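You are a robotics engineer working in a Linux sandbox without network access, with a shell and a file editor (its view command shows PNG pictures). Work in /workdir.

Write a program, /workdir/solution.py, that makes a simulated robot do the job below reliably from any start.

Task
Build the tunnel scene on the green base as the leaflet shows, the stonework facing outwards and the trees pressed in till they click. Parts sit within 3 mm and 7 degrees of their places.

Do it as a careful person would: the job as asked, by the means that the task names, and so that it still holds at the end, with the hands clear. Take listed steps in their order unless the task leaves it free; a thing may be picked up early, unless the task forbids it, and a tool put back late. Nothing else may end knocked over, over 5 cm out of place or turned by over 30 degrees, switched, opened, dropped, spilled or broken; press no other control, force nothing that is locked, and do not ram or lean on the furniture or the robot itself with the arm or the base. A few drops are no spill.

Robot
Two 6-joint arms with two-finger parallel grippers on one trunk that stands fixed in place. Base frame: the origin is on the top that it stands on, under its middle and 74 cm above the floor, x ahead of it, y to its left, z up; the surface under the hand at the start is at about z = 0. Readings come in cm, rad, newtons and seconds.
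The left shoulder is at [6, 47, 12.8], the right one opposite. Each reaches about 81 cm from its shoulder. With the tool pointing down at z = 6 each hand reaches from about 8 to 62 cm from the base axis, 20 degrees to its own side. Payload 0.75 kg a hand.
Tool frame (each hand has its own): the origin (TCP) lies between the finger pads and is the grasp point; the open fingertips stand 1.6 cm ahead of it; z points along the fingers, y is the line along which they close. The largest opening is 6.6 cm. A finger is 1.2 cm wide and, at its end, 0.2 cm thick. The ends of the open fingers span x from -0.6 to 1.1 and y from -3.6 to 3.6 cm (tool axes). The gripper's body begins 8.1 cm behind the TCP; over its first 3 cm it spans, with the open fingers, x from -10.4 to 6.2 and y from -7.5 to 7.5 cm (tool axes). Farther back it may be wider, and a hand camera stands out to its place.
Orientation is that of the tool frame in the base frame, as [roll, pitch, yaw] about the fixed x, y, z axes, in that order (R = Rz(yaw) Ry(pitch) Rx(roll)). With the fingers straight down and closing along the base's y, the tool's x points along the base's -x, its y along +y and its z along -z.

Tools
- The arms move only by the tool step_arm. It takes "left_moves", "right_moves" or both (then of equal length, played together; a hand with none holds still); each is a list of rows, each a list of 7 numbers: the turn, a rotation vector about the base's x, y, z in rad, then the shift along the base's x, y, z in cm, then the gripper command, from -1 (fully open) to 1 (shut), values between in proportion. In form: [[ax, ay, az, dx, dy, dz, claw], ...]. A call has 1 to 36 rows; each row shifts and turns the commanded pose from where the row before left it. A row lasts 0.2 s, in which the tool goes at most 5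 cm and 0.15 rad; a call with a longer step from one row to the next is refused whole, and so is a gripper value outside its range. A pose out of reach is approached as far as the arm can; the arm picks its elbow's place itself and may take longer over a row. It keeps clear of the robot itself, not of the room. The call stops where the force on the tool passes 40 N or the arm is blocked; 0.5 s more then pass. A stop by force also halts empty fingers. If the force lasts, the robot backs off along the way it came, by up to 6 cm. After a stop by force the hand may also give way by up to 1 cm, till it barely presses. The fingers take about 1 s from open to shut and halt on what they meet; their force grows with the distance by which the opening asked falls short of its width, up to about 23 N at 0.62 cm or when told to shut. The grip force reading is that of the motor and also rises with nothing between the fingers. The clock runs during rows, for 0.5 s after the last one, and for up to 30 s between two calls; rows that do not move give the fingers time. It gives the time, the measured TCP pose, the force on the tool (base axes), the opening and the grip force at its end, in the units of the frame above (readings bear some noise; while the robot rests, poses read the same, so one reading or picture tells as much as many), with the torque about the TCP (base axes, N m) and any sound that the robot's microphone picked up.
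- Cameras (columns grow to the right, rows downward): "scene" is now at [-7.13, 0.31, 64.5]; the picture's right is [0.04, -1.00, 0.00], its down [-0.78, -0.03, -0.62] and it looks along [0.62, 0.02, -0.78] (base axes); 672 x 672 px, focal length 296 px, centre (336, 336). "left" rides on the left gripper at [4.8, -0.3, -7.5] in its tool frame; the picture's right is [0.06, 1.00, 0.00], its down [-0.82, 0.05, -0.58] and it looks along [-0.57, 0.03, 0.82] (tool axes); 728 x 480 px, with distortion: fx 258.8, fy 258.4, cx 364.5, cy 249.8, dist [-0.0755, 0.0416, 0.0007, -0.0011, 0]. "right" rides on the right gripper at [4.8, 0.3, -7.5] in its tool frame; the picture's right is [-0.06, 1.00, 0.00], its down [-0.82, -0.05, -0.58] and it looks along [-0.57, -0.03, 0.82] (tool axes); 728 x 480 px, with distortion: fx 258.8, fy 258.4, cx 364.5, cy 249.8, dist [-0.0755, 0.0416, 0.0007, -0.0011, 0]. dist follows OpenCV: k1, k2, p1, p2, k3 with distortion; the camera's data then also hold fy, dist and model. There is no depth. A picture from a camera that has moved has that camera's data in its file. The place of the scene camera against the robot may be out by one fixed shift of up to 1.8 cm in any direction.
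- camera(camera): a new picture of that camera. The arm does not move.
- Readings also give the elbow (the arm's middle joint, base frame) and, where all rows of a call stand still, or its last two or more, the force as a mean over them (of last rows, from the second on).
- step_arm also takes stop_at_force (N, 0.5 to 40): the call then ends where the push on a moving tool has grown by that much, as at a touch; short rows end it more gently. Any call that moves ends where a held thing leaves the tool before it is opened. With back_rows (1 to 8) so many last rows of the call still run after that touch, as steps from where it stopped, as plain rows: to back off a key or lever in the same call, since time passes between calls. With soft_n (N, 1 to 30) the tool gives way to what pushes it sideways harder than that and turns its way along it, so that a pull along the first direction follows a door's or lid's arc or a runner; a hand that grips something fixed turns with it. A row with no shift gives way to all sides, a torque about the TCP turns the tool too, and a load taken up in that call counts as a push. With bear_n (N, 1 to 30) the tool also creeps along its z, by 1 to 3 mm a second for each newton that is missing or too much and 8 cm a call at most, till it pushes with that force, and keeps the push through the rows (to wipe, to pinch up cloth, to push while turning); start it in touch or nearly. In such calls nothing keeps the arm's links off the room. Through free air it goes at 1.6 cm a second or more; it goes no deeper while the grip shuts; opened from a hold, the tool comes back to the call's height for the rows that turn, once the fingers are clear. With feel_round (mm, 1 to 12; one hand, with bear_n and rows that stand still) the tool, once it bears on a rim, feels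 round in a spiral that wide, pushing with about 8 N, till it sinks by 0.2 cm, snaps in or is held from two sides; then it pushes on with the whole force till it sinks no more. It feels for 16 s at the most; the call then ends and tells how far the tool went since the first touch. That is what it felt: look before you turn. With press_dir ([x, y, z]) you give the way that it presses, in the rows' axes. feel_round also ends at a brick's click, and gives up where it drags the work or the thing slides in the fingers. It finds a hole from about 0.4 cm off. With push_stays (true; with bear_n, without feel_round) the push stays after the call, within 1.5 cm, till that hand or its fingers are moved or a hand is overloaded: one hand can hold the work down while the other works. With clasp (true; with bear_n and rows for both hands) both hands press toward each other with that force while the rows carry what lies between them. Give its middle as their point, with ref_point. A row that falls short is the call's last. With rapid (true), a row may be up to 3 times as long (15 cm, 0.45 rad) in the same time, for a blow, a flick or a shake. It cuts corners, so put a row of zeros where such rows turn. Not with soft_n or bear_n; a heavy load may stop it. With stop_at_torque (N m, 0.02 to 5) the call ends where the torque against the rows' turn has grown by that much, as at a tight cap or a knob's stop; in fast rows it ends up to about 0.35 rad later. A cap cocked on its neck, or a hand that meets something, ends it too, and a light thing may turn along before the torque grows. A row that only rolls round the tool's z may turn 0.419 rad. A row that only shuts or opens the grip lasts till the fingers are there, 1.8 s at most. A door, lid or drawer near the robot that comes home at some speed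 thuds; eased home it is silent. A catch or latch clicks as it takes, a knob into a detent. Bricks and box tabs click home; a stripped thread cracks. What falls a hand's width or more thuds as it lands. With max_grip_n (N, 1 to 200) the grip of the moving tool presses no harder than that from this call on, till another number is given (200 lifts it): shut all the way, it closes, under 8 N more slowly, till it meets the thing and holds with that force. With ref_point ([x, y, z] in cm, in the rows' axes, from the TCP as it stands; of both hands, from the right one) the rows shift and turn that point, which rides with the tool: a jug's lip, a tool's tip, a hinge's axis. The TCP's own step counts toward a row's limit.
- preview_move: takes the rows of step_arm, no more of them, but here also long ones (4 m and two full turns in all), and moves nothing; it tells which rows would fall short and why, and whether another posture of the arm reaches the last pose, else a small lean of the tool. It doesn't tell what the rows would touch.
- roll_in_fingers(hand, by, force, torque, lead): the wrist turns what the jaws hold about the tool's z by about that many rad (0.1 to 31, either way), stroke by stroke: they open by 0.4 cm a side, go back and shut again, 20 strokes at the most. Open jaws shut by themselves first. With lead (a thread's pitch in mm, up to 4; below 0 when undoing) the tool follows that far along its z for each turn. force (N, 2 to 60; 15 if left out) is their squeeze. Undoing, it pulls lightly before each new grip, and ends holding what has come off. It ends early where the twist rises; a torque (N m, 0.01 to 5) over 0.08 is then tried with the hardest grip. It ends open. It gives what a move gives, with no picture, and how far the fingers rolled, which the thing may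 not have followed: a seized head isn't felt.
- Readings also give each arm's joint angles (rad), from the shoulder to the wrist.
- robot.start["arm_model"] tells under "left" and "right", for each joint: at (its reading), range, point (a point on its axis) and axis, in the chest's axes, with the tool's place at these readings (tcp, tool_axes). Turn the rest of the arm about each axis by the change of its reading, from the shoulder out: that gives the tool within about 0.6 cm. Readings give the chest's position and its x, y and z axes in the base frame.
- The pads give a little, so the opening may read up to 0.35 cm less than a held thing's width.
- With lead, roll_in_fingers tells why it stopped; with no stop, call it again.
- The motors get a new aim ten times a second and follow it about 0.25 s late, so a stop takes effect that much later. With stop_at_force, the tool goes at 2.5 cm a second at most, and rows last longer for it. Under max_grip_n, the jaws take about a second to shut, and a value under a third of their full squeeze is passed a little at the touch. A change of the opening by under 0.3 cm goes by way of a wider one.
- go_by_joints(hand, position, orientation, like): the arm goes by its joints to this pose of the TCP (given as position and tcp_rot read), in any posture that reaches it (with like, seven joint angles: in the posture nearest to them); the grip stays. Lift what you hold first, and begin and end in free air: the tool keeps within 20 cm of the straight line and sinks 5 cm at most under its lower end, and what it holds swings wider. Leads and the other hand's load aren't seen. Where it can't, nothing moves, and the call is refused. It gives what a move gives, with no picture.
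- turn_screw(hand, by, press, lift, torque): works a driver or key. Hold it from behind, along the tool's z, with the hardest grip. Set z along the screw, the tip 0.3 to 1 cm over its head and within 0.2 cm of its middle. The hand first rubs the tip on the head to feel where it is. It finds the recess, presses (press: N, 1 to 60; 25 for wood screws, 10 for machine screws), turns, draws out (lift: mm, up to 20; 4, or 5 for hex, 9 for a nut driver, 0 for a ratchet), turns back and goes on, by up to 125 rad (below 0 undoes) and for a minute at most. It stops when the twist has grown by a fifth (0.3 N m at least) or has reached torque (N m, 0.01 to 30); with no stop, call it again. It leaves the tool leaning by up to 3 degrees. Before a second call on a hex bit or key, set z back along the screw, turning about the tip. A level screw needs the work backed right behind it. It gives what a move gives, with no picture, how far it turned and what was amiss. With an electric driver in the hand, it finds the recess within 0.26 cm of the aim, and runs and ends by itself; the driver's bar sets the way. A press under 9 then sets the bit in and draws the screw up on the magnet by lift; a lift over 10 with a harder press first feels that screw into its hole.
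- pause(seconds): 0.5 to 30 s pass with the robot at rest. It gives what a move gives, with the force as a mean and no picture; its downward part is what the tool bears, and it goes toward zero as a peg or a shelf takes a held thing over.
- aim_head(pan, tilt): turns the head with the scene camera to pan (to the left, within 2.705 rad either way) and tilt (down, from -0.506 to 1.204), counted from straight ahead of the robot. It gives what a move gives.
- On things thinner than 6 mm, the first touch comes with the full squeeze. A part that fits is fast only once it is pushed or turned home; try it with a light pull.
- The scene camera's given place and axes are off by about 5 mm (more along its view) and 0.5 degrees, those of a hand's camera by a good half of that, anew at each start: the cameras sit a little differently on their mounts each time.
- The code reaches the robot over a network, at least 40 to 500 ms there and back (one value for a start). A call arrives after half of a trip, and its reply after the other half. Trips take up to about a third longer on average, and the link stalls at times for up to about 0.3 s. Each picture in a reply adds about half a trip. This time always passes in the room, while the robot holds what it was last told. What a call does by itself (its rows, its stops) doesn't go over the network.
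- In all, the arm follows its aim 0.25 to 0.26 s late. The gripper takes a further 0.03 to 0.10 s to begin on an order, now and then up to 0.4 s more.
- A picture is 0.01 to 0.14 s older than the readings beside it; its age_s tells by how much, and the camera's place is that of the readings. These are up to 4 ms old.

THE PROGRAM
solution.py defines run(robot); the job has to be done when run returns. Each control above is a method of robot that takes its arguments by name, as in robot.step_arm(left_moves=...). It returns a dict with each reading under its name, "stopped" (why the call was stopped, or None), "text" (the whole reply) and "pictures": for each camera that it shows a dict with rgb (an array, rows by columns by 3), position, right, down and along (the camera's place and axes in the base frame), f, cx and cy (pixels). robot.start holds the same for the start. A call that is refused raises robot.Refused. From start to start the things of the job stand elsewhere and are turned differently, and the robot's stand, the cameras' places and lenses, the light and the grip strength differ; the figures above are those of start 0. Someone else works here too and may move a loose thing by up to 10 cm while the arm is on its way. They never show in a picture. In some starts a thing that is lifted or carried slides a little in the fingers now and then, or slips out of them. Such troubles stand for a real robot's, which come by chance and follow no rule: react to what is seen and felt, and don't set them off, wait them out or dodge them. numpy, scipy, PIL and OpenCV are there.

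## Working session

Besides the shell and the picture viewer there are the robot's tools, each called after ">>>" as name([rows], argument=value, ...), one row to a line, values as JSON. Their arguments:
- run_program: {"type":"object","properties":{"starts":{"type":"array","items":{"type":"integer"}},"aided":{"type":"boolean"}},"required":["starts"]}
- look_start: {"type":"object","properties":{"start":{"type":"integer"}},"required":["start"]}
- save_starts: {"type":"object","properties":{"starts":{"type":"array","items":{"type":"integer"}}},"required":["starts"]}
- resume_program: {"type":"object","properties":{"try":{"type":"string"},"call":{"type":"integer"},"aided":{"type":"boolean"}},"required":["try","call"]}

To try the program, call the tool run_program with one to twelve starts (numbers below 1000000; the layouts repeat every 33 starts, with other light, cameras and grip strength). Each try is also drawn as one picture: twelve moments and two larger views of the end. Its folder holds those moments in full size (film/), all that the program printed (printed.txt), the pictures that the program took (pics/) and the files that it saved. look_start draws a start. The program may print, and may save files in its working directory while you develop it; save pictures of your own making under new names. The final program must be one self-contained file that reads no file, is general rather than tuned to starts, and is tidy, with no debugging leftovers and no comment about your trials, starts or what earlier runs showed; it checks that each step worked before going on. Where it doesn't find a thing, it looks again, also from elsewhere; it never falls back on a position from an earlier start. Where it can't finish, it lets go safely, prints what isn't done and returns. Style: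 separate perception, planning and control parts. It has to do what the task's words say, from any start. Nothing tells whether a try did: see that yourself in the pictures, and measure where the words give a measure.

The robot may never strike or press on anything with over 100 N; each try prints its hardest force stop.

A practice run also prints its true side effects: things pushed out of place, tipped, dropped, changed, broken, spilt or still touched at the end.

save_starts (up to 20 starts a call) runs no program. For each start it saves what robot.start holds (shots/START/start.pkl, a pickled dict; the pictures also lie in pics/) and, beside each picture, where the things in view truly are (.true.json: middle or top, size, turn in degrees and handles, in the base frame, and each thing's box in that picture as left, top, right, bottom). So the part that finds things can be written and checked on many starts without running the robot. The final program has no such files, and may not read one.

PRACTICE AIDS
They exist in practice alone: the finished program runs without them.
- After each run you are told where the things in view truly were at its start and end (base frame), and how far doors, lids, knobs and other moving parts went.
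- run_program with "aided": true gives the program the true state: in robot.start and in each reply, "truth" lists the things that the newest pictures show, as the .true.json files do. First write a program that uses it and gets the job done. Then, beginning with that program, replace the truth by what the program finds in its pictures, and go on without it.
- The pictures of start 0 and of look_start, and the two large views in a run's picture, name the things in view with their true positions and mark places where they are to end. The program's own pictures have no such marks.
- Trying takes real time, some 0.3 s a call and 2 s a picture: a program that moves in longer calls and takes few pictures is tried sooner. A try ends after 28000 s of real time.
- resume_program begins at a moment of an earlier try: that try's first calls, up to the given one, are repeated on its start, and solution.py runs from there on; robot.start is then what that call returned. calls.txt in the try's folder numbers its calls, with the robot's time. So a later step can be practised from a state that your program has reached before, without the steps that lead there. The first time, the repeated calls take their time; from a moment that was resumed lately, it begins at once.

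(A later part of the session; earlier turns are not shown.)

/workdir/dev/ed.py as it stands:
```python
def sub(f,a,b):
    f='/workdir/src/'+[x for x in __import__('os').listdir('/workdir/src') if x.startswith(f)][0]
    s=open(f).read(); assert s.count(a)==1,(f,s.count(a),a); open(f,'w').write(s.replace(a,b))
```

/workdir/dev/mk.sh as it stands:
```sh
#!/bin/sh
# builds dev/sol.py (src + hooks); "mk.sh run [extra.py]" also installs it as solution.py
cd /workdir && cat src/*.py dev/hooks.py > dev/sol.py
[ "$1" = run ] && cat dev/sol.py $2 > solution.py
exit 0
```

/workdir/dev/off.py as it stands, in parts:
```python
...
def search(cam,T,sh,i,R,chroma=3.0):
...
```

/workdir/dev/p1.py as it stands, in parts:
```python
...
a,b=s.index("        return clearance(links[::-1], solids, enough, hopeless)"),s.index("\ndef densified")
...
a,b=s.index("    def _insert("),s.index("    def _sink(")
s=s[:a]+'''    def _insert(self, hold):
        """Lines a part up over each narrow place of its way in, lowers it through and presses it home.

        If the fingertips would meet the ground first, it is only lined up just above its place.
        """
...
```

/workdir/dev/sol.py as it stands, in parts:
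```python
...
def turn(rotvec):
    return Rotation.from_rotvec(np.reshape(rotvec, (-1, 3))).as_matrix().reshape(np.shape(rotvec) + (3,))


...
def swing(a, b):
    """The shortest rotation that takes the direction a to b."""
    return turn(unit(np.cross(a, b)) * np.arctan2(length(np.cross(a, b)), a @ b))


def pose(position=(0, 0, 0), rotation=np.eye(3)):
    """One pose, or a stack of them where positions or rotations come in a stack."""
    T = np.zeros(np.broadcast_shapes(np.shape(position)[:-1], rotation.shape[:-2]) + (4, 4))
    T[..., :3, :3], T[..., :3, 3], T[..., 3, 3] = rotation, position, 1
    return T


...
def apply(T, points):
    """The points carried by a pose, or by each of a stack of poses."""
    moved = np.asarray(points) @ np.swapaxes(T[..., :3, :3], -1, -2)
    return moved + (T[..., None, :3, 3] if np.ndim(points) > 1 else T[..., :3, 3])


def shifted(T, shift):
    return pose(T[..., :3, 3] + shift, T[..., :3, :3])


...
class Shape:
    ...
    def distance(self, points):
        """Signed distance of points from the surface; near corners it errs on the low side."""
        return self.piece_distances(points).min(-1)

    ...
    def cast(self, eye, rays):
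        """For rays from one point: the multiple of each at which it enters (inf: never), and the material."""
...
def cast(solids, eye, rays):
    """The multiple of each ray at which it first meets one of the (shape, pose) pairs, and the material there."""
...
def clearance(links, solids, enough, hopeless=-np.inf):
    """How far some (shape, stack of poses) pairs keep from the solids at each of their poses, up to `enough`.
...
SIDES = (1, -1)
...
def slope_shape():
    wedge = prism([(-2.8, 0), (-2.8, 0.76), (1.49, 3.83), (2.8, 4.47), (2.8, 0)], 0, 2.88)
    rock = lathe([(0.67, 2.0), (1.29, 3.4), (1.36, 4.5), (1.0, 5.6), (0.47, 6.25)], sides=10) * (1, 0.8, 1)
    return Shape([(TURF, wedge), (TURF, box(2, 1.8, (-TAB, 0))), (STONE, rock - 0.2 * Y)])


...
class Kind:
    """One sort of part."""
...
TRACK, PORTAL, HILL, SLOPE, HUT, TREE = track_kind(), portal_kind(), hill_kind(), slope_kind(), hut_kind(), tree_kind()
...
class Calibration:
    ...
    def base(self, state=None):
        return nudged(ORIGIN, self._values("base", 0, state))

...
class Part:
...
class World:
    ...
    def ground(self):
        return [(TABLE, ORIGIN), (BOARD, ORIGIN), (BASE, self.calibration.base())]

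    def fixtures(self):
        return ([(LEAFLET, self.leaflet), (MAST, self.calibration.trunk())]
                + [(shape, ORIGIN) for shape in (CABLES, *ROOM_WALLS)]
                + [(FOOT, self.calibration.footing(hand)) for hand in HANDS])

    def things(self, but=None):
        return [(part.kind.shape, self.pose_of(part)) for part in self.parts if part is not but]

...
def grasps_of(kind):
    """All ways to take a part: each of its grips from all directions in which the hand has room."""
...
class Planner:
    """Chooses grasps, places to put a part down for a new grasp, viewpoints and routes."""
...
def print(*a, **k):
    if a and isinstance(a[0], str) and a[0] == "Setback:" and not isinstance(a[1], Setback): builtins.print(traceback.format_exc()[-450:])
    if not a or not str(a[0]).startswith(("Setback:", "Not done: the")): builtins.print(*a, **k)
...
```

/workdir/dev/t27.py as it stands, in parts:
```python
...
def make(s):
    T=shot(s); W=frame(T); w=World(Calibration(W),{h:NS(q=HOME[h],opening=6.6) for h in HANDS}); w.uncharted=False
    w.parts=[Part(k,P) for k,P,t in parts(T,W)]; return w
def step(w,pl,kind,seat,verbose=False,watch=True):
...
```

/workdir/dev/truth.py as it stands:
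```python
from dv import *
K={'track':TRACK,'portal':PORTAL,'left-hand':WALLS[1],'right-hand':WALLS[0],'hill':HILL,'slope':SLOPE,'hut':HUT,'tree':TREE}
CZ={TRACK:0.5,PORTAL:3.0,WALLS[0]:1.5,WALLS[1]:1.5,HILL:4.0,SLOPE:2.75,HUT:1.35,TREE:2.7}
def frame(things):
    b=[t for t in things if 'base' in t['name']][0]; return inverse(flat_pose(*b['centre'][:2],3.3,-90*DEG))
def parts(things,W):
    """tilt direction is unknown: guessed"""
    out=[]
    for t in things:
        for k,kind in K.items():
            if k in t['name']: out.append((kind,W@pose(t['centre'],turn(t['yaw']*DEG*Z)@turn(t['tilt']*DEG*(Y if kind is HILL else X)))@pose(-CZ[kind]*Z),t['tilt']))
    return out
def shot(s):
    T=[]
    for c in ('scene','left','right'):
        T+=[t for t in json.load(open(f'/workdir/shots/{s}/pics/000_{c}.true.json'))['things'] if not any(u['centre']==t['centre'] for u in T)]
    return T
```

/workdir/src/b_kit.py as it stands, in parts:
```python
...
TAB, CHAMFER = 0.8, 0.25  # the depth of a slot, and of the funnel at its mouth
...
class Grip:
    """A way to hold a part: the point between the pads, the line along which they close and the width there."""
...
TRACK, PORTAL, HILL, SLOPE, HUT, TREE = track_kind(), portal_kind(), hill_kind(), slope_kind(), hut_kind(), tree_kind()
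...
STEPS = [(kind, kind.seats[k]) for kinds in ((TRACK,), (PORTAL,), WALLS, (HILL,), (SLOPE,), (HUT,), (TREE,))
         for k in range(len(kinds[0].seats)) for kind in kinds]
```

```bash
cd /workdir; cat dev/t54.py; grep -n "def slope_shape" -A16 src/b_kit.py; sed -n 108,192p src/b_kit.py; grep -h "left the tool" -B12 runs/0{17,2[0-59],3[01]}_*/trace.txt | grep " plan " | awk '{print $3}' | sort | uniq -c
```

```text
"""random drop poses: t54.py seed seconds [kinds]"""
from t27 import *
rng=np.random.default_rng(int(sys.argv[1])); t00=time.time(); from collections import Counter; tally=Counter()
def case(seed,kinds):
    rng=np.random.default_rng(seed); s=int(rng.integers(33)); w=make(s); kind=kinds[rng.integers(len(kinds))]
    n=rng.choice([i for i,(k,_) in enumerate(STEPS) if k is kind]); w.parts=[Part(k,w.calibration.base()@T,T) for k,T in STEPS[:n]]
    while True:
        x=rng.uniform(*((-45,0) if kind is TREE else (-35,20) if kind in PLATES else (5,42))); y=rng.uniform(-32,13)
        ups=kind.rests+[Z]*(kind is TREE and rng.random()<.3)
        lying=pose(rotation=turn(rng.uniform(0,6.28)*Z)@swing(ups[rng.integers(len(ups))],Z))@pose(-kind.shape.middle); T=shifted(lying,np.array([x,y,0]))
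        c=apply(T,kind.shape.corners); eye=np.array([x,y,1000.]); hs=(1-cast(w.ground(),eye,c*(1,1,0)-eye)[0])*1000
        if np.ptp(hs)>.05: continue
        T=shifted(T,(hs.max()-c[:,2].min())*Z)
        if clearance([(kind.shape,T[None])],w.things()+w.fixtures(),1)[0]>.3: break
    w.parts.append(Part(kind,T)); return w,kind,STEPS[n][1],s
KS=[TREE,TREE,HUT,HILL,SLOPE,SLOPE,PORTAL,*WALLS,TRACK]
if __name__=='__main__':
  seed=int(sys.argv[1])
  while time.time()-t00<float(sys.argv[2]):
    seed+=1; w,kind,seat,s=case(seed,KS); T=w.parts[-1].pose; t0=time.time(); r=step(w,Planner(w),kind,seat,True,watch=False); bad=any(x in r for x in ('NONE','LOOP','NOROUTE'))
    tally[kind.name,bad]+=1
    if bad: print(seed,'lay',s,inverse(w.calibration.stand)[:2,3].round(),apply(T,kind.shape.middle).round(1),T[:3,2].round(1),'foot %.0f'%min(length((apply(T,kind.shape.middle)-w.calibration.footing(h)[:3,3])[:2]) for h in HANDS),r,'%.0fs'%(time.time()-t0),flush=True)
  print(sorted(tally.items()))
70:def slope_shape():
71-    wedge = prism([(-2.8, 0), (-2.8, 0.76), (1.49, 3.83), (2.8, 4.47), (2.8, 0)], 0, 2.88)
72-    rock = lathe([(0.67, 2.0), (1.29, 3.4), (1.36, 4.5), (1.0, 5.6), (0.47, 6.25)], sides=10) * (1, 0.8, 1)
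73-    return Shape([(TURF, wedge), (TURF, box(2, 1.8, (-TAB, 0))), (STONE, rock - 0.2 * Y)])
74-
75-
76-def hut_shape():
77-    return Shape([(BRICK, box(1.5, 1.1, (0, 1.9))), (SLATE, prism([(-1.2, 1.9), (1.2, 1.9), (0, 2.7)], 0, 1.6)),
78-                  (BRICK, box((0.92, 1.3), (0.3, 0.68), (2.1, 3.1))),
79-                  (CREAM, box((-1.15, -0.4), (-1.12, -1.0), (0.05, 1.5)))], spacing=0.15)
80-
81-
82-def tree_shape():
83-    crown = [(0.4, 1.35), (0.93, 2.0), (1.25, 2.8), (1.33, 3.8), (1.24, 4.8), (0.92, 5.6), (0.3, 6.2)]
84-    return Shape([(BARK, lathe([(0.25, -TAB), (0.25, 1.5)], sides=10)), (LEAF, lathe(crown)),
85-                  (BARK, lathe([(0.67, -0.03), (0.66, 0.1), (0.26, 0.5)], sides=10))], spacing=0.15)
86-
class Kind:
    """One sort of part."""
    name: str
    shape: Shape
    seats: list  # its poses on the base, in the order in which they are filled
    depth: float  # how far it sinks into a seat
    way_in: list  # the offsets from a seat, in its own axes, through which it comes down to the seat's mouth
    grips: list
    rests: list  # those of its axes that may point up when it is put down on a flat place
    perches: list = ()  # its poses in the rack or on the battens
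    symmetry: int = 1  # in how many turns about its z it is the same
    pattern: tuple = None  # points on its patterned face, and the way through to the plain face
    clicks: bool = False


def track_kind():
    return Kind("track", track_shape(), [flat_pose(-7.45 * side, 0, -BED_DEPTH) for side in SIDES], BED_DEPTH,
                way_in=[(0, 0, 2.0), (0, 0, BED_DEPTH)],
                grips=[Grip((x, 0, 0.53), Y, 4.98, abs(x)) for x in (0, -1.5, 1.5)],
                rests=[Z], perches=[flat_pose(x, -15.9, BATTEN_TOP) for x in (0, 24)], symmetry=2,
                pattern=(grid(np.arange(-6.5, 6.6, 0.23), np.array([-1.6, -1.2, 1.2, 1.6]), 0.78), -0.78 * Z))


def portal_kind():
    places = [(0, 5.8, 0)] + [(x * side, z, cost) for side in SIDES for x, z, cost in ((1.4, 5.7, 1), (3.6, 5.2, 3))]
    face = [(x, -0.3, z) for x in np.arange(-4, 4.1, 0.25) for z in (5.55, 5.85)]
    face += [(4.15 * side, -0.3, z) for z in np.arange(1, 5.4, 0.2) for side in SIDES]
    return Kind("portal", portal_shape(), [flat_pose(3.4 * side, 0, 0, 90 * DEG * side) for side in SIDES], TAB,
                way_in=[(0, 0, 2.6), (0, 0, TAB)],
                grips=[Grip((x, 0, z), Y, 0.6, cost) for x, z, cost in places]
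                + [Grip((4.15 * side, 0, 3.0), X, 1.0, 5, beyond=0.0, flat=False) for side in SIDES],
                rests=[Y, -Y], perches=[flat_pose(-24.5, y, RACK_TOP, yaw) for y in (3.9, 8.9) for yaw in (0, np.pi)],
                pattern=(np.array(face), 0.6 * Y))


def wall_kind(name, high_end):
    places = (0.5, 1.4, 0), (-0.3, 1.4, 0.1), (-1.05, 1.25, 0.4), (1.5, 2.0, 0.8)
    face = [(x * high_end, -0.3, z) for x in np.arange(-1.6, 2.4, 0.25) for z in np.arange(0.5, 1.7 + 0.6 * x, 0.25)]
    return Kind(name, wall_shape(high_end),
                [flat_pose(-3.4 * high_end * side, 7.58 * side, 0, -90 * DEG * high_end * side) for side in SIDES], TAB,
                way_in=[(-0.9 * high_end, 0, 2.6), (-0.04 * high_end, 0, TAB)],
                grips=[Grip((x * high_end, 0, z), Y, 0.6, cost) for x, z, cost in places]
                + [Grip((0, 0, 0.7), X, 5.6, 5, beyond=0.0)]
                + [Grip((x * high_end, 0, top / 2), Z, top, 7, beyond=0.0) for x, top in ((2.5, 3.8), (-2.5, 1.1))],
                rests=[Y, -Y], pattern=(np.array(face), 0.6 * Y),
                perches=[flat_pose(x, y, RACK_TOP, yaw)
                         for x, y, yaw in product((-28.5, -20.5), (-6.1, -1.1), (0, np.pi))])


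def hill_kind():
    grips = [Grip((0, 0, 7.55), X, 5.76)]
    for side in SIDES:
        grips += [Grip((0, 1.5 * side, 7.55), X, 5.76, 1.5), Grip((0, 3.7 * side, 5.4), X, 5.76, 3),
                  Grip((1.6 * side, 0, 7.05), Z, 3.5, 5, flat=False)]
        grips += [Grip((2.1 * side, y, 1.6), Y, 0.92, 5) for y in (-4.34, 4.34)]
    return Kind("hill", hill_shape(), [flat_pose(0, 0)], TAB, way_in=[(0, 0, 8.6), (0, 0, 6.2), (0, 0, TAB)],
                grips=grips, rests=[Z, X, -X])


def slope_kind():
    rock = [Grip((0, -0.2, z), turn(yaw * Z) @ X, 2.3, cost + 0.5 * np.sin(yaw), beyond=0.5, flat=False)
            for z, cost in ((4.3, 0), (5.0, 1)) for yaw in np.arange(8) * np.pi / 8]
    return Kind("slope", slope_shape(), [flat_pose(0, 7.7, 0, np.pi), flat_pose(0, -7.7)], TAB,
                way_in=[(0, -1.0, 5.6), (0, -0.7, 3.7), (0, -0.04, TAB)],
                grips=rock + [Grip((0, 0.8, 1.8), X, 5.76, 1)], rests=[Z, X, -X, -Y])


def hut_kind():
    return Kind("hut", hut_shape(), [flat_pose(*HUT_PLACE, -HUT_DEPTH)], HUT_DEPTH,
                way_in=[(0, 0, 2.0), (0, 0, HUT_DEPTH)],
                grips=[Grip((0, 0, 1.2), X, 3.05), Grip((0, 0, 1.2), Y, 2.3, 1), Grip((0, 0, 1.35), Z, 2.75, 7)],
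                rests=[Z, X, -X, Y, -Y])


def tree_kind():
    return Kind("tree", tree_shape(), [flat_pose(*hole) for hole in TREE_HOLES], TAB, way_in=[(0, 0, 2.6), (0, 0, TAB)],
                grips=[Grip((0, 0, 3.8 + z), X, 2.55, 5 * abs(z), beyond=0.9, flat=False) for z in (0, -1, 1)]
                + [Grip((0, 0, -TAB), X, 0.55, 10, beyond=0.45, flat=False)],
                rests=[Y], perches=[flat_pose(x, -14, RACK_TOP) for x in (-30, -24.5, -19)], symmetry=24, clicks=True)


TRACK, PORTAL, HILL, SLOPE, HUT, TREE = track_kind(), portal_kind(), hill_kind(), slope_kind(), hut_kind(), tree_kind()
WALLS = wall_kind("right-hand wall", -1), wall_kind("left-hand wall", 1)
PLATES = (PORTAL, *WALLS)
MIRROR_TWINS = dict(zip(PLATES, (PORTAL, *WALLS[::-1])))
      1 hill
      2 slope
      7 track
      1 tree
```

```bash
cd /workdir; cat > dev/t108.py <<'EOF'
import glob,re
for f in sorted(glob.glob('/workdir/runs/0*/trace.txt')):
    n=f.split('/')[-2]
    if int(n[:3]) in (26,27,28) or int(n[:3])<17: continue
    L=open(f).read().splitlines()
    for i,l in enumerate(L):
        if 'SETBACK' in l and ('left the tool' in l or 'left the fingers' in l):
            p=[x for x in L[:i] if ' plan ' in x]
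            if not p: continue
            k=re.search(r'plan ([a-z -]+) \[',p[-1])[1]
            fo=[x for x in L[i:] if 'found '+k in x][:1]
            print(n,l[:6],k,fo[0][6:95] if fo else None,'| noway',sum('no way is found' in x for x in L[i:]))
EOF
python3 dev/t108.py; ls -d runs/0{17,18,19,2[0-59],3[01]}_* | wc -l; cat dev/t27.py
```

```text
017_start132   180  track    found track [-5.47 -3.36 -0.04] [  0.51  -1.01 179.61] agr 0.70 sup 0.94 spill 0.00 pa | noway 1
017_start139  1711  tree    found tree [-52.51  -3.64  -2.04] [ 29.44  91.94 -64.97] agr 0.90 sup 0.71 spill 0.00  | noway 0
017_start145  1331  slope    found slope [36.71 -4.45 -2.51] [-0.67  0.   80.97] agr 0.75 sup 0.88 spill 0.00 pat 1 | noway 0
017_start154   267  track    found track [-7.19  1.56  0.15] [ -6.32   0.25 -10.57] agr 0.60 sup 0.98 spill 0.01 pa | noway 0
020_start178   244  track None | noway 0
025_start217   191  track    found track [ -1.7  -11.68  -0.4 ] [27.54 -0.06 -0.06] agr 0.81 sup 0.97 spill 0.04 pa | noway 0
025_start230   287  track    found track [ 7.48  0.04 -0.39] [-0.87 -0.59 -0.21] agr 0.65 sup 0.98 spill 0.00 pat 1 | noway 0
029_start322   256  track    found track [-4.66 -4.44 -0.2 ] [ 0.42  0.22 -0.06] agr 0.68 sup 0.96 spill 0.00 pat 1 | noway 0
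031_start332  1076  hill    found hill [26.77  4.06 -1.4 ] [  0.05   0.06 -95.83] agr 0.68 sup 0.81 spill 0.00 pat | noway 0
031_start346  1097  slope    found slope [  9.4  -16.21  -1.36] [-0.32 -0.29 90.21] agr 0.81 sup 0.90 spill 0.07 pa | noway 0
91
from truth import *
from types import SimpleNamespace as NS
def tilt(T): return np.arccos(-T[2,2].clip(-1,1))/DEG
def make(s):
    T=shot(s); W=frame(T); w=World(Calibration(W),{h:NS(q=HOME[h],opening=6.6) for h in HANDS}); w.uncharted=False
    w.parts=[Part(k,P) for k,P,t in parts(T,W)]; return w
def step(w,pl,kind,seat,verbose=False,watch=True):
    line=[]; hops=[]; worst=0
    for hop in range(5):
        for h in HANDS: w.arms[h].q=HOME[h]; w.arms[h].opening=6.6
        c=pl.next_carry(kind,seat)
        if not c: line.append('NONE'); break
        hold,st=c; h=hold.hand; A=w.arms[h]; G=hold.part.pose@hold.grasp.pose; A.opening=gape(hold.grasp.grip)
        qs=w.calibration.readings(h,np.array([G,st.pose@hold.grasp.pose])); worst=max(worst,posture_cost(qs).max())
        hops.append('%s%d(%d,%d|%.2f)'%(h[0],hold.part.kind.grips.index(hold.grasp.grip),tilt(G),tilt(st.pose@hold.grasp.pose),qs[:,2].min()))
        if not pl.route(h,w.calibration.readings(h,G@pose(-hold.grasp.lead*Z)),50)[1]: line.append('NOROUTE1')
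        w.hold=hold; A.q=w.calibration.readings(h,shifted(G,pl.way_up(hold.part)[-1])); A.opening=hold.grasp.grip.width
        q=w.calibration.readings(h,shifted(st.pose@hold.grasp.pose,st.way_in[0]))
        if not pl.route(h,q,50)[1]: line.append('NOROUTE2')
        A.q=q
        if watch:
            v=pl.watch_posts(hold,st)
            if not v: line.append('NOWATCH')
            elif all(not pl.route(other(h),x,7)[1] for x in v[:8]): line.append('NOROUTE3')
        w.hold=None; hold.part.pose=st.pose
        if st.seat is seat: hold.part.seat=seat; break
    else: line.append('LOOP')
    if line or verbose or len(hops)>1 or worst>2.5: return '%s%d '%(kind.name[:5],[x is seat for x in kind.seats].index(True))+'+'.join(hops)+' '+' '.join(line)
def play(s,verbose=False):
    w=make(s); pl=Planner(w); t0=time.time(); out=[step(w,pl,kind,seat,verbose) for kind,seat in STEPS]
    print(s,inverse(w.calibration.stand)[:2,3].round(),len(w.parts),'%.0fs'%(time.time()-t0),'; '.join(filter(None,out)),flush=True)
if __name__=='__main__':
    for s in eval(sys.argv[1]): play(s,len(sys.argv)>2)
```

```bash
cd /workdir/dev; grep -n "class Grip" -A10 ../src/b_kit.py; cat > t109.py <<'EOF'
"""slope lying on its rock: t109.py variant seconds"""
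from t27 import *
from collections import Counter
v=int(sys.argv[1])
if v==1: SLOPE.grips+=[Grip((0,0,-TAB/2),X,4.0,4,beyond=0.2),Grip((0,0,-TAB/2),Y,3.6,4,beyond=0.2)]
print(TAB,Counter(SLOPE.grips.index(g.grip) for g in grasps_of(SLOPE)))
H=ConvexHull(SLOPE.shape.corners); com=np.array([0,.55,1.5]); ups=[]
for e,s in zip(H.equations,H.simplices):
    P=H.points[s]; f=com-(e[:3]@com+e[3])*e[:3]; b=np.linalg.lstsq(np.vstack([P.T,np.ones(3)]),[*f,1],rcond=None)[0]
    if b.min()>0 and e[2]>.1: ups.append(-e[:3])
print(np.round(ups,2))
tally=Counter(); t00=time.time()
for seed in range(int(sys.argv[2])):
    rng=np.random.default_rng(seed); s=int(rng.integers(33)); w=make(s); kind=SLOPE
    n=rng.choice([i for i,(k,_) in enumerate(STEPS) if k is kind]); w.parts=[Part(k,w.calibration.base()@T,T) for k,T in STEPS[:n]]
    while True:
        x=rng.uniform(5,42); y=rng.uniform(-25,13); u=rng.integers(len(ups))
        lying=pose(rotation=turn(rng.uniform(0,6.28)*Z)@swing(ups[u],Z))@pose(-kind.shape.middle); T=shifted(lying,np.array([x,y,0]))
        c=apply(T,kind.shape.corners); eye=np.array([x,y,1000.]); hs=(1-cast(w.ground(),eye,c*(1,1,0)-eye)[0])*1000
        if np.ptp(hs)>.05: continue
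        T=shifted(T,(hs.max()-c[:,2].min())*Z)
        if clearance([(kind.shape,T[None])],w.things()+w.fixtures(),1)[0]>.3: break
    w.parts.append(Part(kind,T)); t0=time.time(); r=step(w,Planner(w),kind,STEPS[n][1],True,watch=False); bad=any(x in r for x in ('NONE','LOOP','NOROUTE'))
    tally[u,bad]+=1
    print(seed,u,apply(T,kind.shape.middle).round(0),r,'%.0fs'%(time.time()-t0),flush=True)
print(sorted(tally.items()))
EOF
(timeout 550 ./py t109.py 0 24 > /tmp/a0.txt 2>&1 &) ; timeout 550 ./py t109.py 1 24 > /tmp/a1.txt 2>&1; sleep 5; cat /tmp/a0.txt /tmp/a1.txt
```

```text
97:class Grip:
98-    """A way to hold a part: the point between the pads, the line along which they close and the width there."""
99-    point: tuple
100-    axis: np.ndarray
101-    width: float
102-    cost: float = 0.0
103-    beyond: float = 0.25  # how far the fingertips reach past the point
104-    flat: bool = True  # whether the pads lie on flat faces, which holds the part square to them
105-
106-
107-@dataclass(eq=False)
0.8 Counter({16: 96, 8: 54, 9: 51, 15: 51, 0: 48, 10: 47, 14: 47, 1: 44, 7: 44, 11: 41, 13: 41, 12: 40, 2: 2, 6: 2})
[[ 0.79  0.35 -0.5 ]
 [-0.79  0.35 -0.5 ]
 [ 0.    0.93 -0.36]
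 [ 0.   -0.56 -0.83]]
0 0 [ 15. -23.  -1.] slope1  NONE 1s
1 3 [21.  6.  1.] slope1 r16(18,37|1.25)+l0(45,45|1.46)  4s
2 2 [21.  0. -0.] slope0 r16(50,59|1.32)+r9(22,22|0.87)  4s
3 2 [21. -7. -0.] slope0  NONE 0s
4 0 [19.  5.  0.] slope1  NONE 0s
5 0 [22.  5.  0.] slope1  NONE 0s
6 1 [28.  1.  0.] slope1 r12(50,14|1.00)+l13(55,37|1.78)  2s
7 3 [38.  4. -0.] slope1 r0(33,22|1.23)+l0(37,52|1.72)  2s
8 2 [ 42. -13.  -1.] slope0  NONE 1s
9 3 [39.  8. -0.] slope1 r0(41,15|0.90)+l7(49,45|1.97)  3s
10 3 [26.  4.  1.] slope1 r1(37,31|0.88)+l0(45,45|1.46)  4s
11 2 [23. -2. -0.] slope0 r16(50,59|2.52)+r9(15,14|0.92)  4s
12 0 [ 40. -18.  -1.] slope0  NONE 1s
13 3 [37.  6. -0.] slope1 r0(26,30|1.46)+l1(42,52|1.11)  4s
14 1 [18.  2.  0.] slope1  NONE 0s
15 1 [ 38. -10.  -1.] slope1  NONE 0s
16 0 [41.  0. -1.] slope1  NONE 0s
17 1 [19. -9.  0.] slope1  NONE 0s
18 0 [26. -1.  0.] slope0 r14(55,49|1.15)+l11(42,52|1.39)  2s
19 3 [ 39. -15.  -0.] slope0 r0(33,22|1.23)+l0(45,44|2.07)+r9(22,22|0.87)  6s
20 2 [ 22. -14.  -0.] slope0 r16(65,45|2.14)+r0(7,7|0.91)  3s
21 1 [27.  2.  0.] slope1  NONE 1s
22 1 [ 12. -22.  -1.] slope0  NONE 2s
23 1 [19. -4.  0.] slope1  NONE 1s
[((np.int64(0), False), 1), ((np.int64(0), True), 5), ((np.int64(1), False), 1), ((np.int64(1), True), 6), ((np.int64(2), False), 3), ((np.int64(2), True), 2), ((np.int64(3), False), 6)]
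0.8 Counter({16: 96, 8: 54, 9: 51, 15: 51, 0: 48, 10: 47, 14: 47, 1: 44, 7: 44, 11: 41, 13: 41, 12: 40, 17: 10, 18: 10, 2: 2, 6: 2})
[[ 0.79  0.35 -0.5 ]
 [-0.79  0.35 -0.5 ]
 [ 0.    0.93 -0.36]
 [ 0.   -0.56 -0.83]]
0 0 [ 15. -23.  -1.] slope1  NONE 0s
1 3 [21.  6.  1.] slope1 r16(18,37|1.25)+l0(45,45|1.46)  4s
2 2 [21.  0. -0.] slope0 r16(50,59|1.32)+r9(22,22|0.87)  4s
3 2 [21. -7. -0.] slope0  NONE 0s
4 0 [19.  5.  0.] slope1  NONE 0s
5 0 [22.  5.  0.] slope1  NONE 0s
6 1 [28.  1.  0.] slope1 r12(50,14|1.00)+l13(55,37|1.78)  3s
7 3 [38.  4. -0.] slope1 r0(33,22|1.23)+l0(37,52|1.72)  2s
8 2 [ 42. -13.  -1.] slope0  NONE 2s
9 3 [39.  8. -0.] slope1 r0(41,15|0.90)+l7(49,45|1.97)  4s
10 3 [26.  4.  1.] slope1 r1(37,31|0.88)+l0(45,45|1.46)  5s
11 2 [23. -2. -0.] slope0 r16(50,59|2.52)+r9(15,14|0.92)  3s
12 0 [ 40. -18.  -1.] slope0  NONE 0s
13 3 [37.  6. -0.] slope1 r0(26,30|1.46)+l1(42,52|1.11)  4s
14 1 [18.  2.  0.] slope1  NONE 0s
15 1 [ 38. -10.  -1.] slope1  NONE 0s
16 0 [41.  0. -1.] slope1  NONE 0s
17 1 [19. -9.  0.] slope1  NONE 0s
18 0 [26. -1.  0.] slope0 r14(55,49|1.15)+l11(42,52|1.39)  2s
19 3 [ 39. -15.  -0.] slope0 r0(33,22|1.23)+l0(45,44|2.07)+r9(22,22|0.87)  4s
20 2 [ 22. -14.  -0.] slope0 r16(65,45|2.14)+r0(7,7|0.91)  2s
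21 1 [27.  2.  0.] slope1  NONE 1s
22 1 [ 12. -22.  -1.] slope0  NONE 2s
23 1 [19. -4.  0.] slope1  NONE 0s
[((np.int64(0), False), 1), ((np.int64(0), True), 5), ((np.int64(1), False), 1), ((np.int64(1), True), 6), ((np.int64(2), False), 3), ((np.int64(2), True), 2), ((np.int64(3), False), 6)]
```

```bash
cd /workdir/dev; sed -i 's/^print(TAB/if v==2: SLOPE.grips+=[Grip((0,1.1*s,-0.58),X,4.0,4,beyond=0.15) for s in SIDES]+[Grip((1.3*s,0,-0.58),Y,3.6,4,beyond=0.15) for s in SIDES]\nif v==3: SLOPE.grips+=[Grip((0,0,-0.58),X,4.0,4,beyond=0.15),Grip((0,0,-0.58),Y,3.6,4,beyond=0.15)]\nprint(TAB/' t109.py; (timeout 550 ./py t109.py 2 24 > /tmp/a0.txt 2>&1 &) ; timeout 550 ./py t109.py 3 24 > /tmp/a1.txt 2>&1; sleep 15; cat /tmp/a0.txt /tmp/a1.txt
```

```text
0.8 Counter({16: 96, 8: 54, 9: 51, 15: 51, 0: 48, 10: 47, 14: 47, 1: 44, 7: 44, 11: 41, 13: 41, 12: 40, 17: 40, 18: 40, 19: 40, 20: 40, 2: 2, 6: 2})
[[ 0.79  0.35 -0.5 ]
 [-0.79  0.35 -0.5 ]
 [ 0.    0.93 -0.36]
 [ 0.   -0.56 -0.83]]
0 0 [ 15. -23.  -1.] slope1 r20(20,30|1.63)+r10(52,59|1.92)  5s
1 3 [21.  6.  1.] slope1 r16(18,37|1.25)+l0(45,45|1.46)  5s
2 2 [21.  0. -0.] slope0 r16(50,59|1.32)+r9(22,22|0.87)  4s
3 2 [21. -7. -0.] slope0  NONE 0s
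4 0 [19.  5.  0.] slope1 r19(26,15|0.90)+r10(52,59|2.12)  2s
5 0 [22.  5.  0.] slope1 r19(26,15|1.18)+r11(55,37|1.79)  3s
6 1 [28.  1.  0.] slope1 r20(22,22|1.40)+l14(52,59|2.02)  3s
7 3 [38.  4. -0.] slope1 r0(33,22|1.23)+l0(37,52|1.72)  1s
8 2 [ 42. -13.  -1.] slope0  NONE 1s
9 3 [39.  8. -0.] slope1 r0(41,15|0.90)+l7(49,45|1.97)  3s
10 3 [26.  4.  1.] slope1 r1(37,31|0.88)+l0(45,45|1.46)  3s
11 2 [23. -2. -0.] slope0 r16(50,59|2.52)+r9(15,14|0.92)  2s
12 0 [ 40. -18.  -1.] slope0 r19(22,22|1.66)+l11(49,44|1.15)  2s
13 3 [37.  6. -0.] slope1 r0(26,30|1.46)+l1(42,52|1.11)  3s
14 1 [18.  2.  0.] slope1 r20(26,15|0.90)+l14(52,59|2.08)  3s
15 1 [ 38. -10.  -1.] slope1 r20(22,22|1.06)+l14(52,59|2.11)  3s
16 0 [41.  0. -1.] slope1 r19(26,15|0.87)+r10(52,59|2.06)  2s
17 1 [19. -9.  0.] slope1 r20(22,22|1.21)+l13(55,37|2.12)  2s
18 0 [26. -1.  0.] slope0 r19(22,22|1.55)+l10(59,45|0.93)  3s
19 3 [ 39. -15.  -0.] slope0 r19(59,37|1.63)+l11(42,52|0.79)  2s
20 2 [ 22. -14.  -0.] slope0 r16(65,45|2.14)+r0(7,7|0.91)  2s
21 1 [27.  2.  0.] slope1 r20(22,22|0.94)+l14(52,59|2.27)  3s
22 1 [ 12. -22.  -1.] slope0 r20(22,22|2.16)+r13(42,52|1.19)  3s
23 1 [19. -4.  0.] slope1 r20(22,22|1.06)+l14(52,59|2.11)  2s
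[((np.int64(0), False), 6), ((np.int64(1), False), 7), ((np.int64(2), False), 3), ((np.int64(2), True), 2), ((np.int64(3), False), 6)]
0.8 Counter({16: 96, 8: 54, 9: 51, 15: 51, 0: 48, 10: 47, 14: 47, 1: 44, 7: 44, 11: 41, 13: 41, 12: 40, 17: 40, 18: 40, 2: 2, 6: 2})
[[ 0.79  0.35 -0.5 ]
 [-0.79  0.35 -0.5 ]
 [ 0.    0.93 -0.36]
 [ 0.   -0.56 -0.83]]
0 0 [ 15. -23.  -1.] slope1 r18(21,37|1.58)+r10(52,59|1.92)  5s
1 3 [21.  6.  1.] slope1 r16(18,37|1.25)+l0(45,45|1.46)  4s
2 2 [21.  0. -0.] slope0 r16(50,59|1.32)+r9(22,22|0.87)  4s
3 2 [21. -7. -0.] slope0  NONE 0s
4 0 [19.  5.  0.] slope1 r18(26,15|0.92)+r10(52,59|2.12)  3s
5 0 [22.  5.  0.] slope1 r18(26,15|1.20)+r11(55,37|1.79)  2s
6 1 [28.  1.  0.] slope1 r18(22,22|1.42)+l14(52,59|2.02)  2s
7 3 [38.  4. -0.] slope1 r0(33,22|1.23)+l0(37,52|1.72)  1s
8 2 [ 42. -13.  -1.] slope0  NONE 1s
9 3 [39.  8. -0.] slope1 r0(41,15|0.90)+l7(49,45|1.97)  3s
10 3 [26.  4.  1.] slope1 r1(37,31|0.88)+l0(45,45|1.46)  4s
11 2 [23. -2. -0.] slope0 r16(50,59|2.52)+r9(15,14|0.92)  2s
12 0 [ 40. -18.  -1.] slope0 r18(22,22|1.68)+l11(49,44|1.15)  2s
13 3 [37.  6. -0.] slope1 r0(26,30|1.46)+l1(42,52|1.11)  3s
14 1 [18.  2.  0.] slope1 r18(26,15|0.92)+l14(52,59|2.08)  2s
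15 1 [ 38. -10.  -1.] slope1  NONE 2s
16 0 [41.  0. -1.] slope1 r18(26,15|0.90)+r10(52,59|2.06)  2s
17 1 [19. -9.  0.] slope1 r18(22,22|1.28)+l14(52,59|2.38)  2s
18 0 [26. -1.  0.] slope0 r18(22,22|1.57)+l10(59,45|0.93)  3s
19 3 [ 39. -15.  -0.] slope0 r18(59,37|1.64)+l11(42,52|0.79)  2s
20 2 [ 22. -14.  -0.] slope0 r16(65,45|2.14)+r0(7,7|0.91)  2s
21 1 [27.  2.  0.] slope1 r18(22,22|0.96)+l14(52,59|2.27)  3s
22 1 [ 12. -22.  -1.] slope0 r18(22,22|2.19)+r13(42,52|1.19)  2s
23 1 [19. -4.  0.] slope1 r18(22,22|1.57)+l13(55,37|1.95)  2s
[((np.int64(0), False), 6), ((np.int64(1), False), 6), ((np.int64(1), True), 1), ((np.int64(2), False), 3), ((np.int64(2), True), 2), ((np.int64(3), False), 6)]
```

```bash
cd /workdir/dev; ./py - <<'EOF'
from ed import sub
sub('b','''    return Kind("slope", slope_shape(),''','''    tab = [Grip((x * side, y * side, -0.58), axis, width, 4, beyond=0.15)
           for x, y, axis, width in ((0, 1.1, X, 4.0), (1.3, 0, Y, 3.6)) for side in SIDES]
    return Kind("slope", slope_shape(),''')
sub('b','grips=rock + [Grip((0, 0.8, 1.8), X, 5.76, 1)],','grips=rock + [Grip((0, 0.8, 1.8), X, 5.76, 1)] + tab,')
EOF
./mk.sh; cat > t110.py <<'EOF'
"""all stable lying poses: t110.py KIND count"""
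from t27 import *
from collections import Counter
kind=eval(sys.argv[1]); C=kind.shape.corners
P=np.random.default_rng(0).uniform(C.min(0),C.max(0),(40000,3)); com=P[kind.shape.distance(P)<0].mean(0)
if kind is HUT: C=C[C[:,2]<2.8]
H=ConvexHull(C); ups=[]
for e,s in zip(H.equations,H.simplices):
    P=H.points[s]; f=com-(e[:3]@com+e[3])*e[:3]; b=np.linalg.lstsq(np.vstack([P.T,np.ones(3)]),[*f,1],rcond=None)[0]
    if b.min()>-.01 and all(-e[:3]@u<.99 for u in ups): ups.append(-e[:3])
print(com.round(2),np.round(ups,2))
tally=Counter(); t00=time.time()
for seed in range(int(sys.argv[2])):
    rng=np.random.default_rng(seed); s=int(rng.integers(33)); w=make(s)
    n=rng.choice([i for i,(k,_) in enumerate(STEPS) if k is kind]); w.parts=[Part(k,w.calibration.base()@T,T) for k,T in STEPS[:n]]
    while True:
        x=rng.uniform(5,42); y=rng.uniform(-25,13); u=seed%len(ups)
        lying=pose(rotation=turn(rng.uniform(0,6.28)*Z)@(swing(ups[u],Z) if ups[u][2]>-.999 else turn(np.pi*X)))@pose(-kind.shape.middle); T=shifted(lying,np.array([x,y,0]))
        c=apply(T,C); eye=np.array([x,y,1000.]); hs=(1-cast(w.ground(),eye,c*(1,1,0)-eye)[0])*1000
        if np.ptp(hs)>.05: continue
        T=shifted(T,(hs.max()-c[:,2].min())*Z)
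        if clearance([(kind.shape,T[None])],w.things()+w.fixtures(),1)[0]>.3: break
    w.parts.append(Part(kind,T)); t0=time.time(); r=step(w,Planner(w),kind,STEPS[n][1],True,watch=False); bad=any(x in r for x in ('NONE','LOOP','NOROUTE'))
    tally[u,bad]+=1
    if bad: print(seed,u,apply(T,kind.shape.middle).round(0),r,'%.0fs'%(time.time()-t0),flush=True)
print(sorted(tally.items()))
EOF
(timeout 550 ./py t110.py HUT 42 > /tmp/a0.txt 2>&1 &) ; timeout 550 ./py t110.py HILL 42 > /tmp/a1.txt 2>&1; sleep 15; cat /tmp/a0.txt /tmp/a1.txt; grep -n "camera" ../runs/032_start1019/calls.txt | awk '$2>1040 && $2<1200' | head -30
```

```text
[0.02 0.   1.2 ] [[ 1.   -0.    0.05]
 [ 0.   -1.    0.05]
 [ 0.    1.    0.04]
 [-0.    0.55 -0.83]
 [-0.   -0.55 -0.83]
 [-1.   -0.    0.05]
 [-0.    0.    1.  ]]
9 2 [ 39. -24.  -2.] hut0  NONE 0s
31 3 [ 30. -23.  -2.] hut0  NONE 13s
[ 0.03 -0.06  5.39] [[-0.04 -0.13 -0.99]
 [-0.07  0.33 -0.94]
 [ 0.   -0.99 -0.12]
 [ 0.    0.    1.  ]
 [ 0.   -0.88 -0.47]
 [ 1.   -0.    0.  ]
 [-0.    0.99 -0.12]
 [-1.    0.   -0.  ]]
20 4 [41.  1.  2.] hill0  NONE 5s
[((0, False), 6), ((1, False), 6), ((2, False), 5), ((3, False), 5), ((4, False), 4), ((4, True), 1), ((5, False), 5), ((6, False), 5), ((7, False), 5)]
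545:545 1051.1 s camera
547:547 1055.4 s camera
549:549 1058.2 s camera
551:551 1062.9 s camera
553:553 1066.6 s camera
555:555 1070.3 s camera
557:557 1076.8 s camera
559:559 1080.3 s camera
561:561 1084.6 s camera
563:563 1088.2 s camera
565:565 1091.7 s camera
568:568 1098.8 s camera
571:571 1105.5 s camera
573:573 1108.8 s camera
575:575 1112.3 s camera
577:577 1117.8 s camera
579:579 1123.1 s camera
582:582 1133.0 s camera
585:585 1140.7 s camera
587:587 1144.4 s camera
589:589 1148.9 s camera
592:592 1155.7 s camera
595:595 1162.8 s camera
598:598 1171.2 s camera
601:601 1178.7 s camera
603:603 1182.5 s camera
605:605 1186.5 s camera
608:608 1196.2 s camera
```

```bash
cd /workdir/dev; ./mk.sh run; sed -n 528,552p ../runs/032_start1019/calls.txt | tr '\n' ';'
```

```text
528 1012.8 s step_arm;529 1012.9 s camera;530 1015.2 s step_arm;531 1017.4 s step_arm;532 1019.0 s step_arm;533 1020.7 s step_arm;534 1022.1 s step_arm;535 1024.1 s step_arm;536 1027.0 s step_arm;537 1028.0 s step_arm;538 1031.6 s step_arm;539 1031.7 s camera;540 1035.4 s step_arm;541 1035.5 s camera;542 1043.8 s step_arm;543 1049.2 s step_arm;544 1051.0 s step_arm;545 1051.1 s camera;546 1055.3 s step_arm;547 1055.4 s camera;548 1058.1 s step_arm;549 1058.2 s camera;550 1062.8 s step_arm;551 1062.9 s camera;552 1066.5 s step_arm;
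```

>>> resume_program(try="032_start1019", call=549, aided=true)

```text
start 1019: the program ran to its end; ended at 3095 s after 875 calls; force stops 0; side effects: none; picture: runs/033_start1019/film.png
truly, at the start (base frame, cm): scenic base middle [29.1, -0.5, 2.2], turned -90.0 degrees; double track middle [13.2, -0.5, 2.3], turned -90.0 degrees; painted portal middle [38.0, 24.0, 5.3], turned -90.0 degrees; painted left-hand wall middle [28.0, 28.0, 3.8], turned -90.0 degrees; painted right-hand wall middle [28.0, 20.0, 3.8], turned -90.0 degrees; grassy slope middle [20.7, -38.8, 3.5], turned -155.0 degrees; double track middle [13.2, -24.5, 2.3], turned -90.0 degrees; painted portal middle [33.0, 24.0, 5.3], turned -90.0 degrees; painted left-hand wall middle [23.0, 28.0, 3.8], turned -90.0 degrees; painted right-hand wall middle [23.0, 20.0, 3.8], turned -90.0 degrees; grassy slope middle [20.8, -21.8, 4.6], turned -79.0 degrees; hollow hill middle [40.4, -36.2, 5.3], turned 173.0 degrees; lineside hut middle [30.9, -25.3, 2.5], turned 51.0 degrees; model tree middle [8.4, 18.1, 3.5], turned 53.0 degrees; model tree middle [17.9, 36.3, 1.3], turned -40.0 degrees; model tree middle [6.6, 9.3, 3.5], turned 159.0 degrees
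truly, at the end (base frame, cm): scenic base middle [29.1, -0.5, 2.2], turned -90.0 degrees; double track middle [29.1, -7.9, 3.5], turned -90.0 degrees; painted portal middle [29.1, 2.9, 6.3], turned -180.0 degrees; painted left-hand wall middle [21.5, -3.9, 4.8], turned 0.0 degrees; painted right-hand wall middle [21.5, 2.9, 4.8], turned -180.0 degrees; grassy slope middle [21.4, -0.5, 6.1], turned -89.0 degrees; double track middle [29.1, 7.0, 3.5], turned 90.0 degrees; painted portal middle [29.1, -3.9, 6.3], turned 0.0 degrees; painted left-hand wall middle [36.7, 2.9, 4.8], turned 180.0 degrees; painted right-hand wall middle [36.7, -3.9, 4.8], turned 0.0 degrees; grassy slope middle [36.8, -0.5, 6.1], turned 90.0 degrees; hollow hill middle [29.0, -0.5, 7.3], turned -90.0 degrees; lineside hut middle [22.9, -11.0, 4.4], turned -90.0 degrees; model tree middle [36.6, 11.0, 6.0], turned 90.0 degrees; model tree middle [17.9, 36.3, 1.3], turned -40.0 degrees; model tree middle [36.9, -12.5, 6.0], turned 119.0 degrees
VERDICT ['tree 14.53 t0 y0'] 1
8 setbacks t 3095 cpu 337 mem 170 pics 348
```

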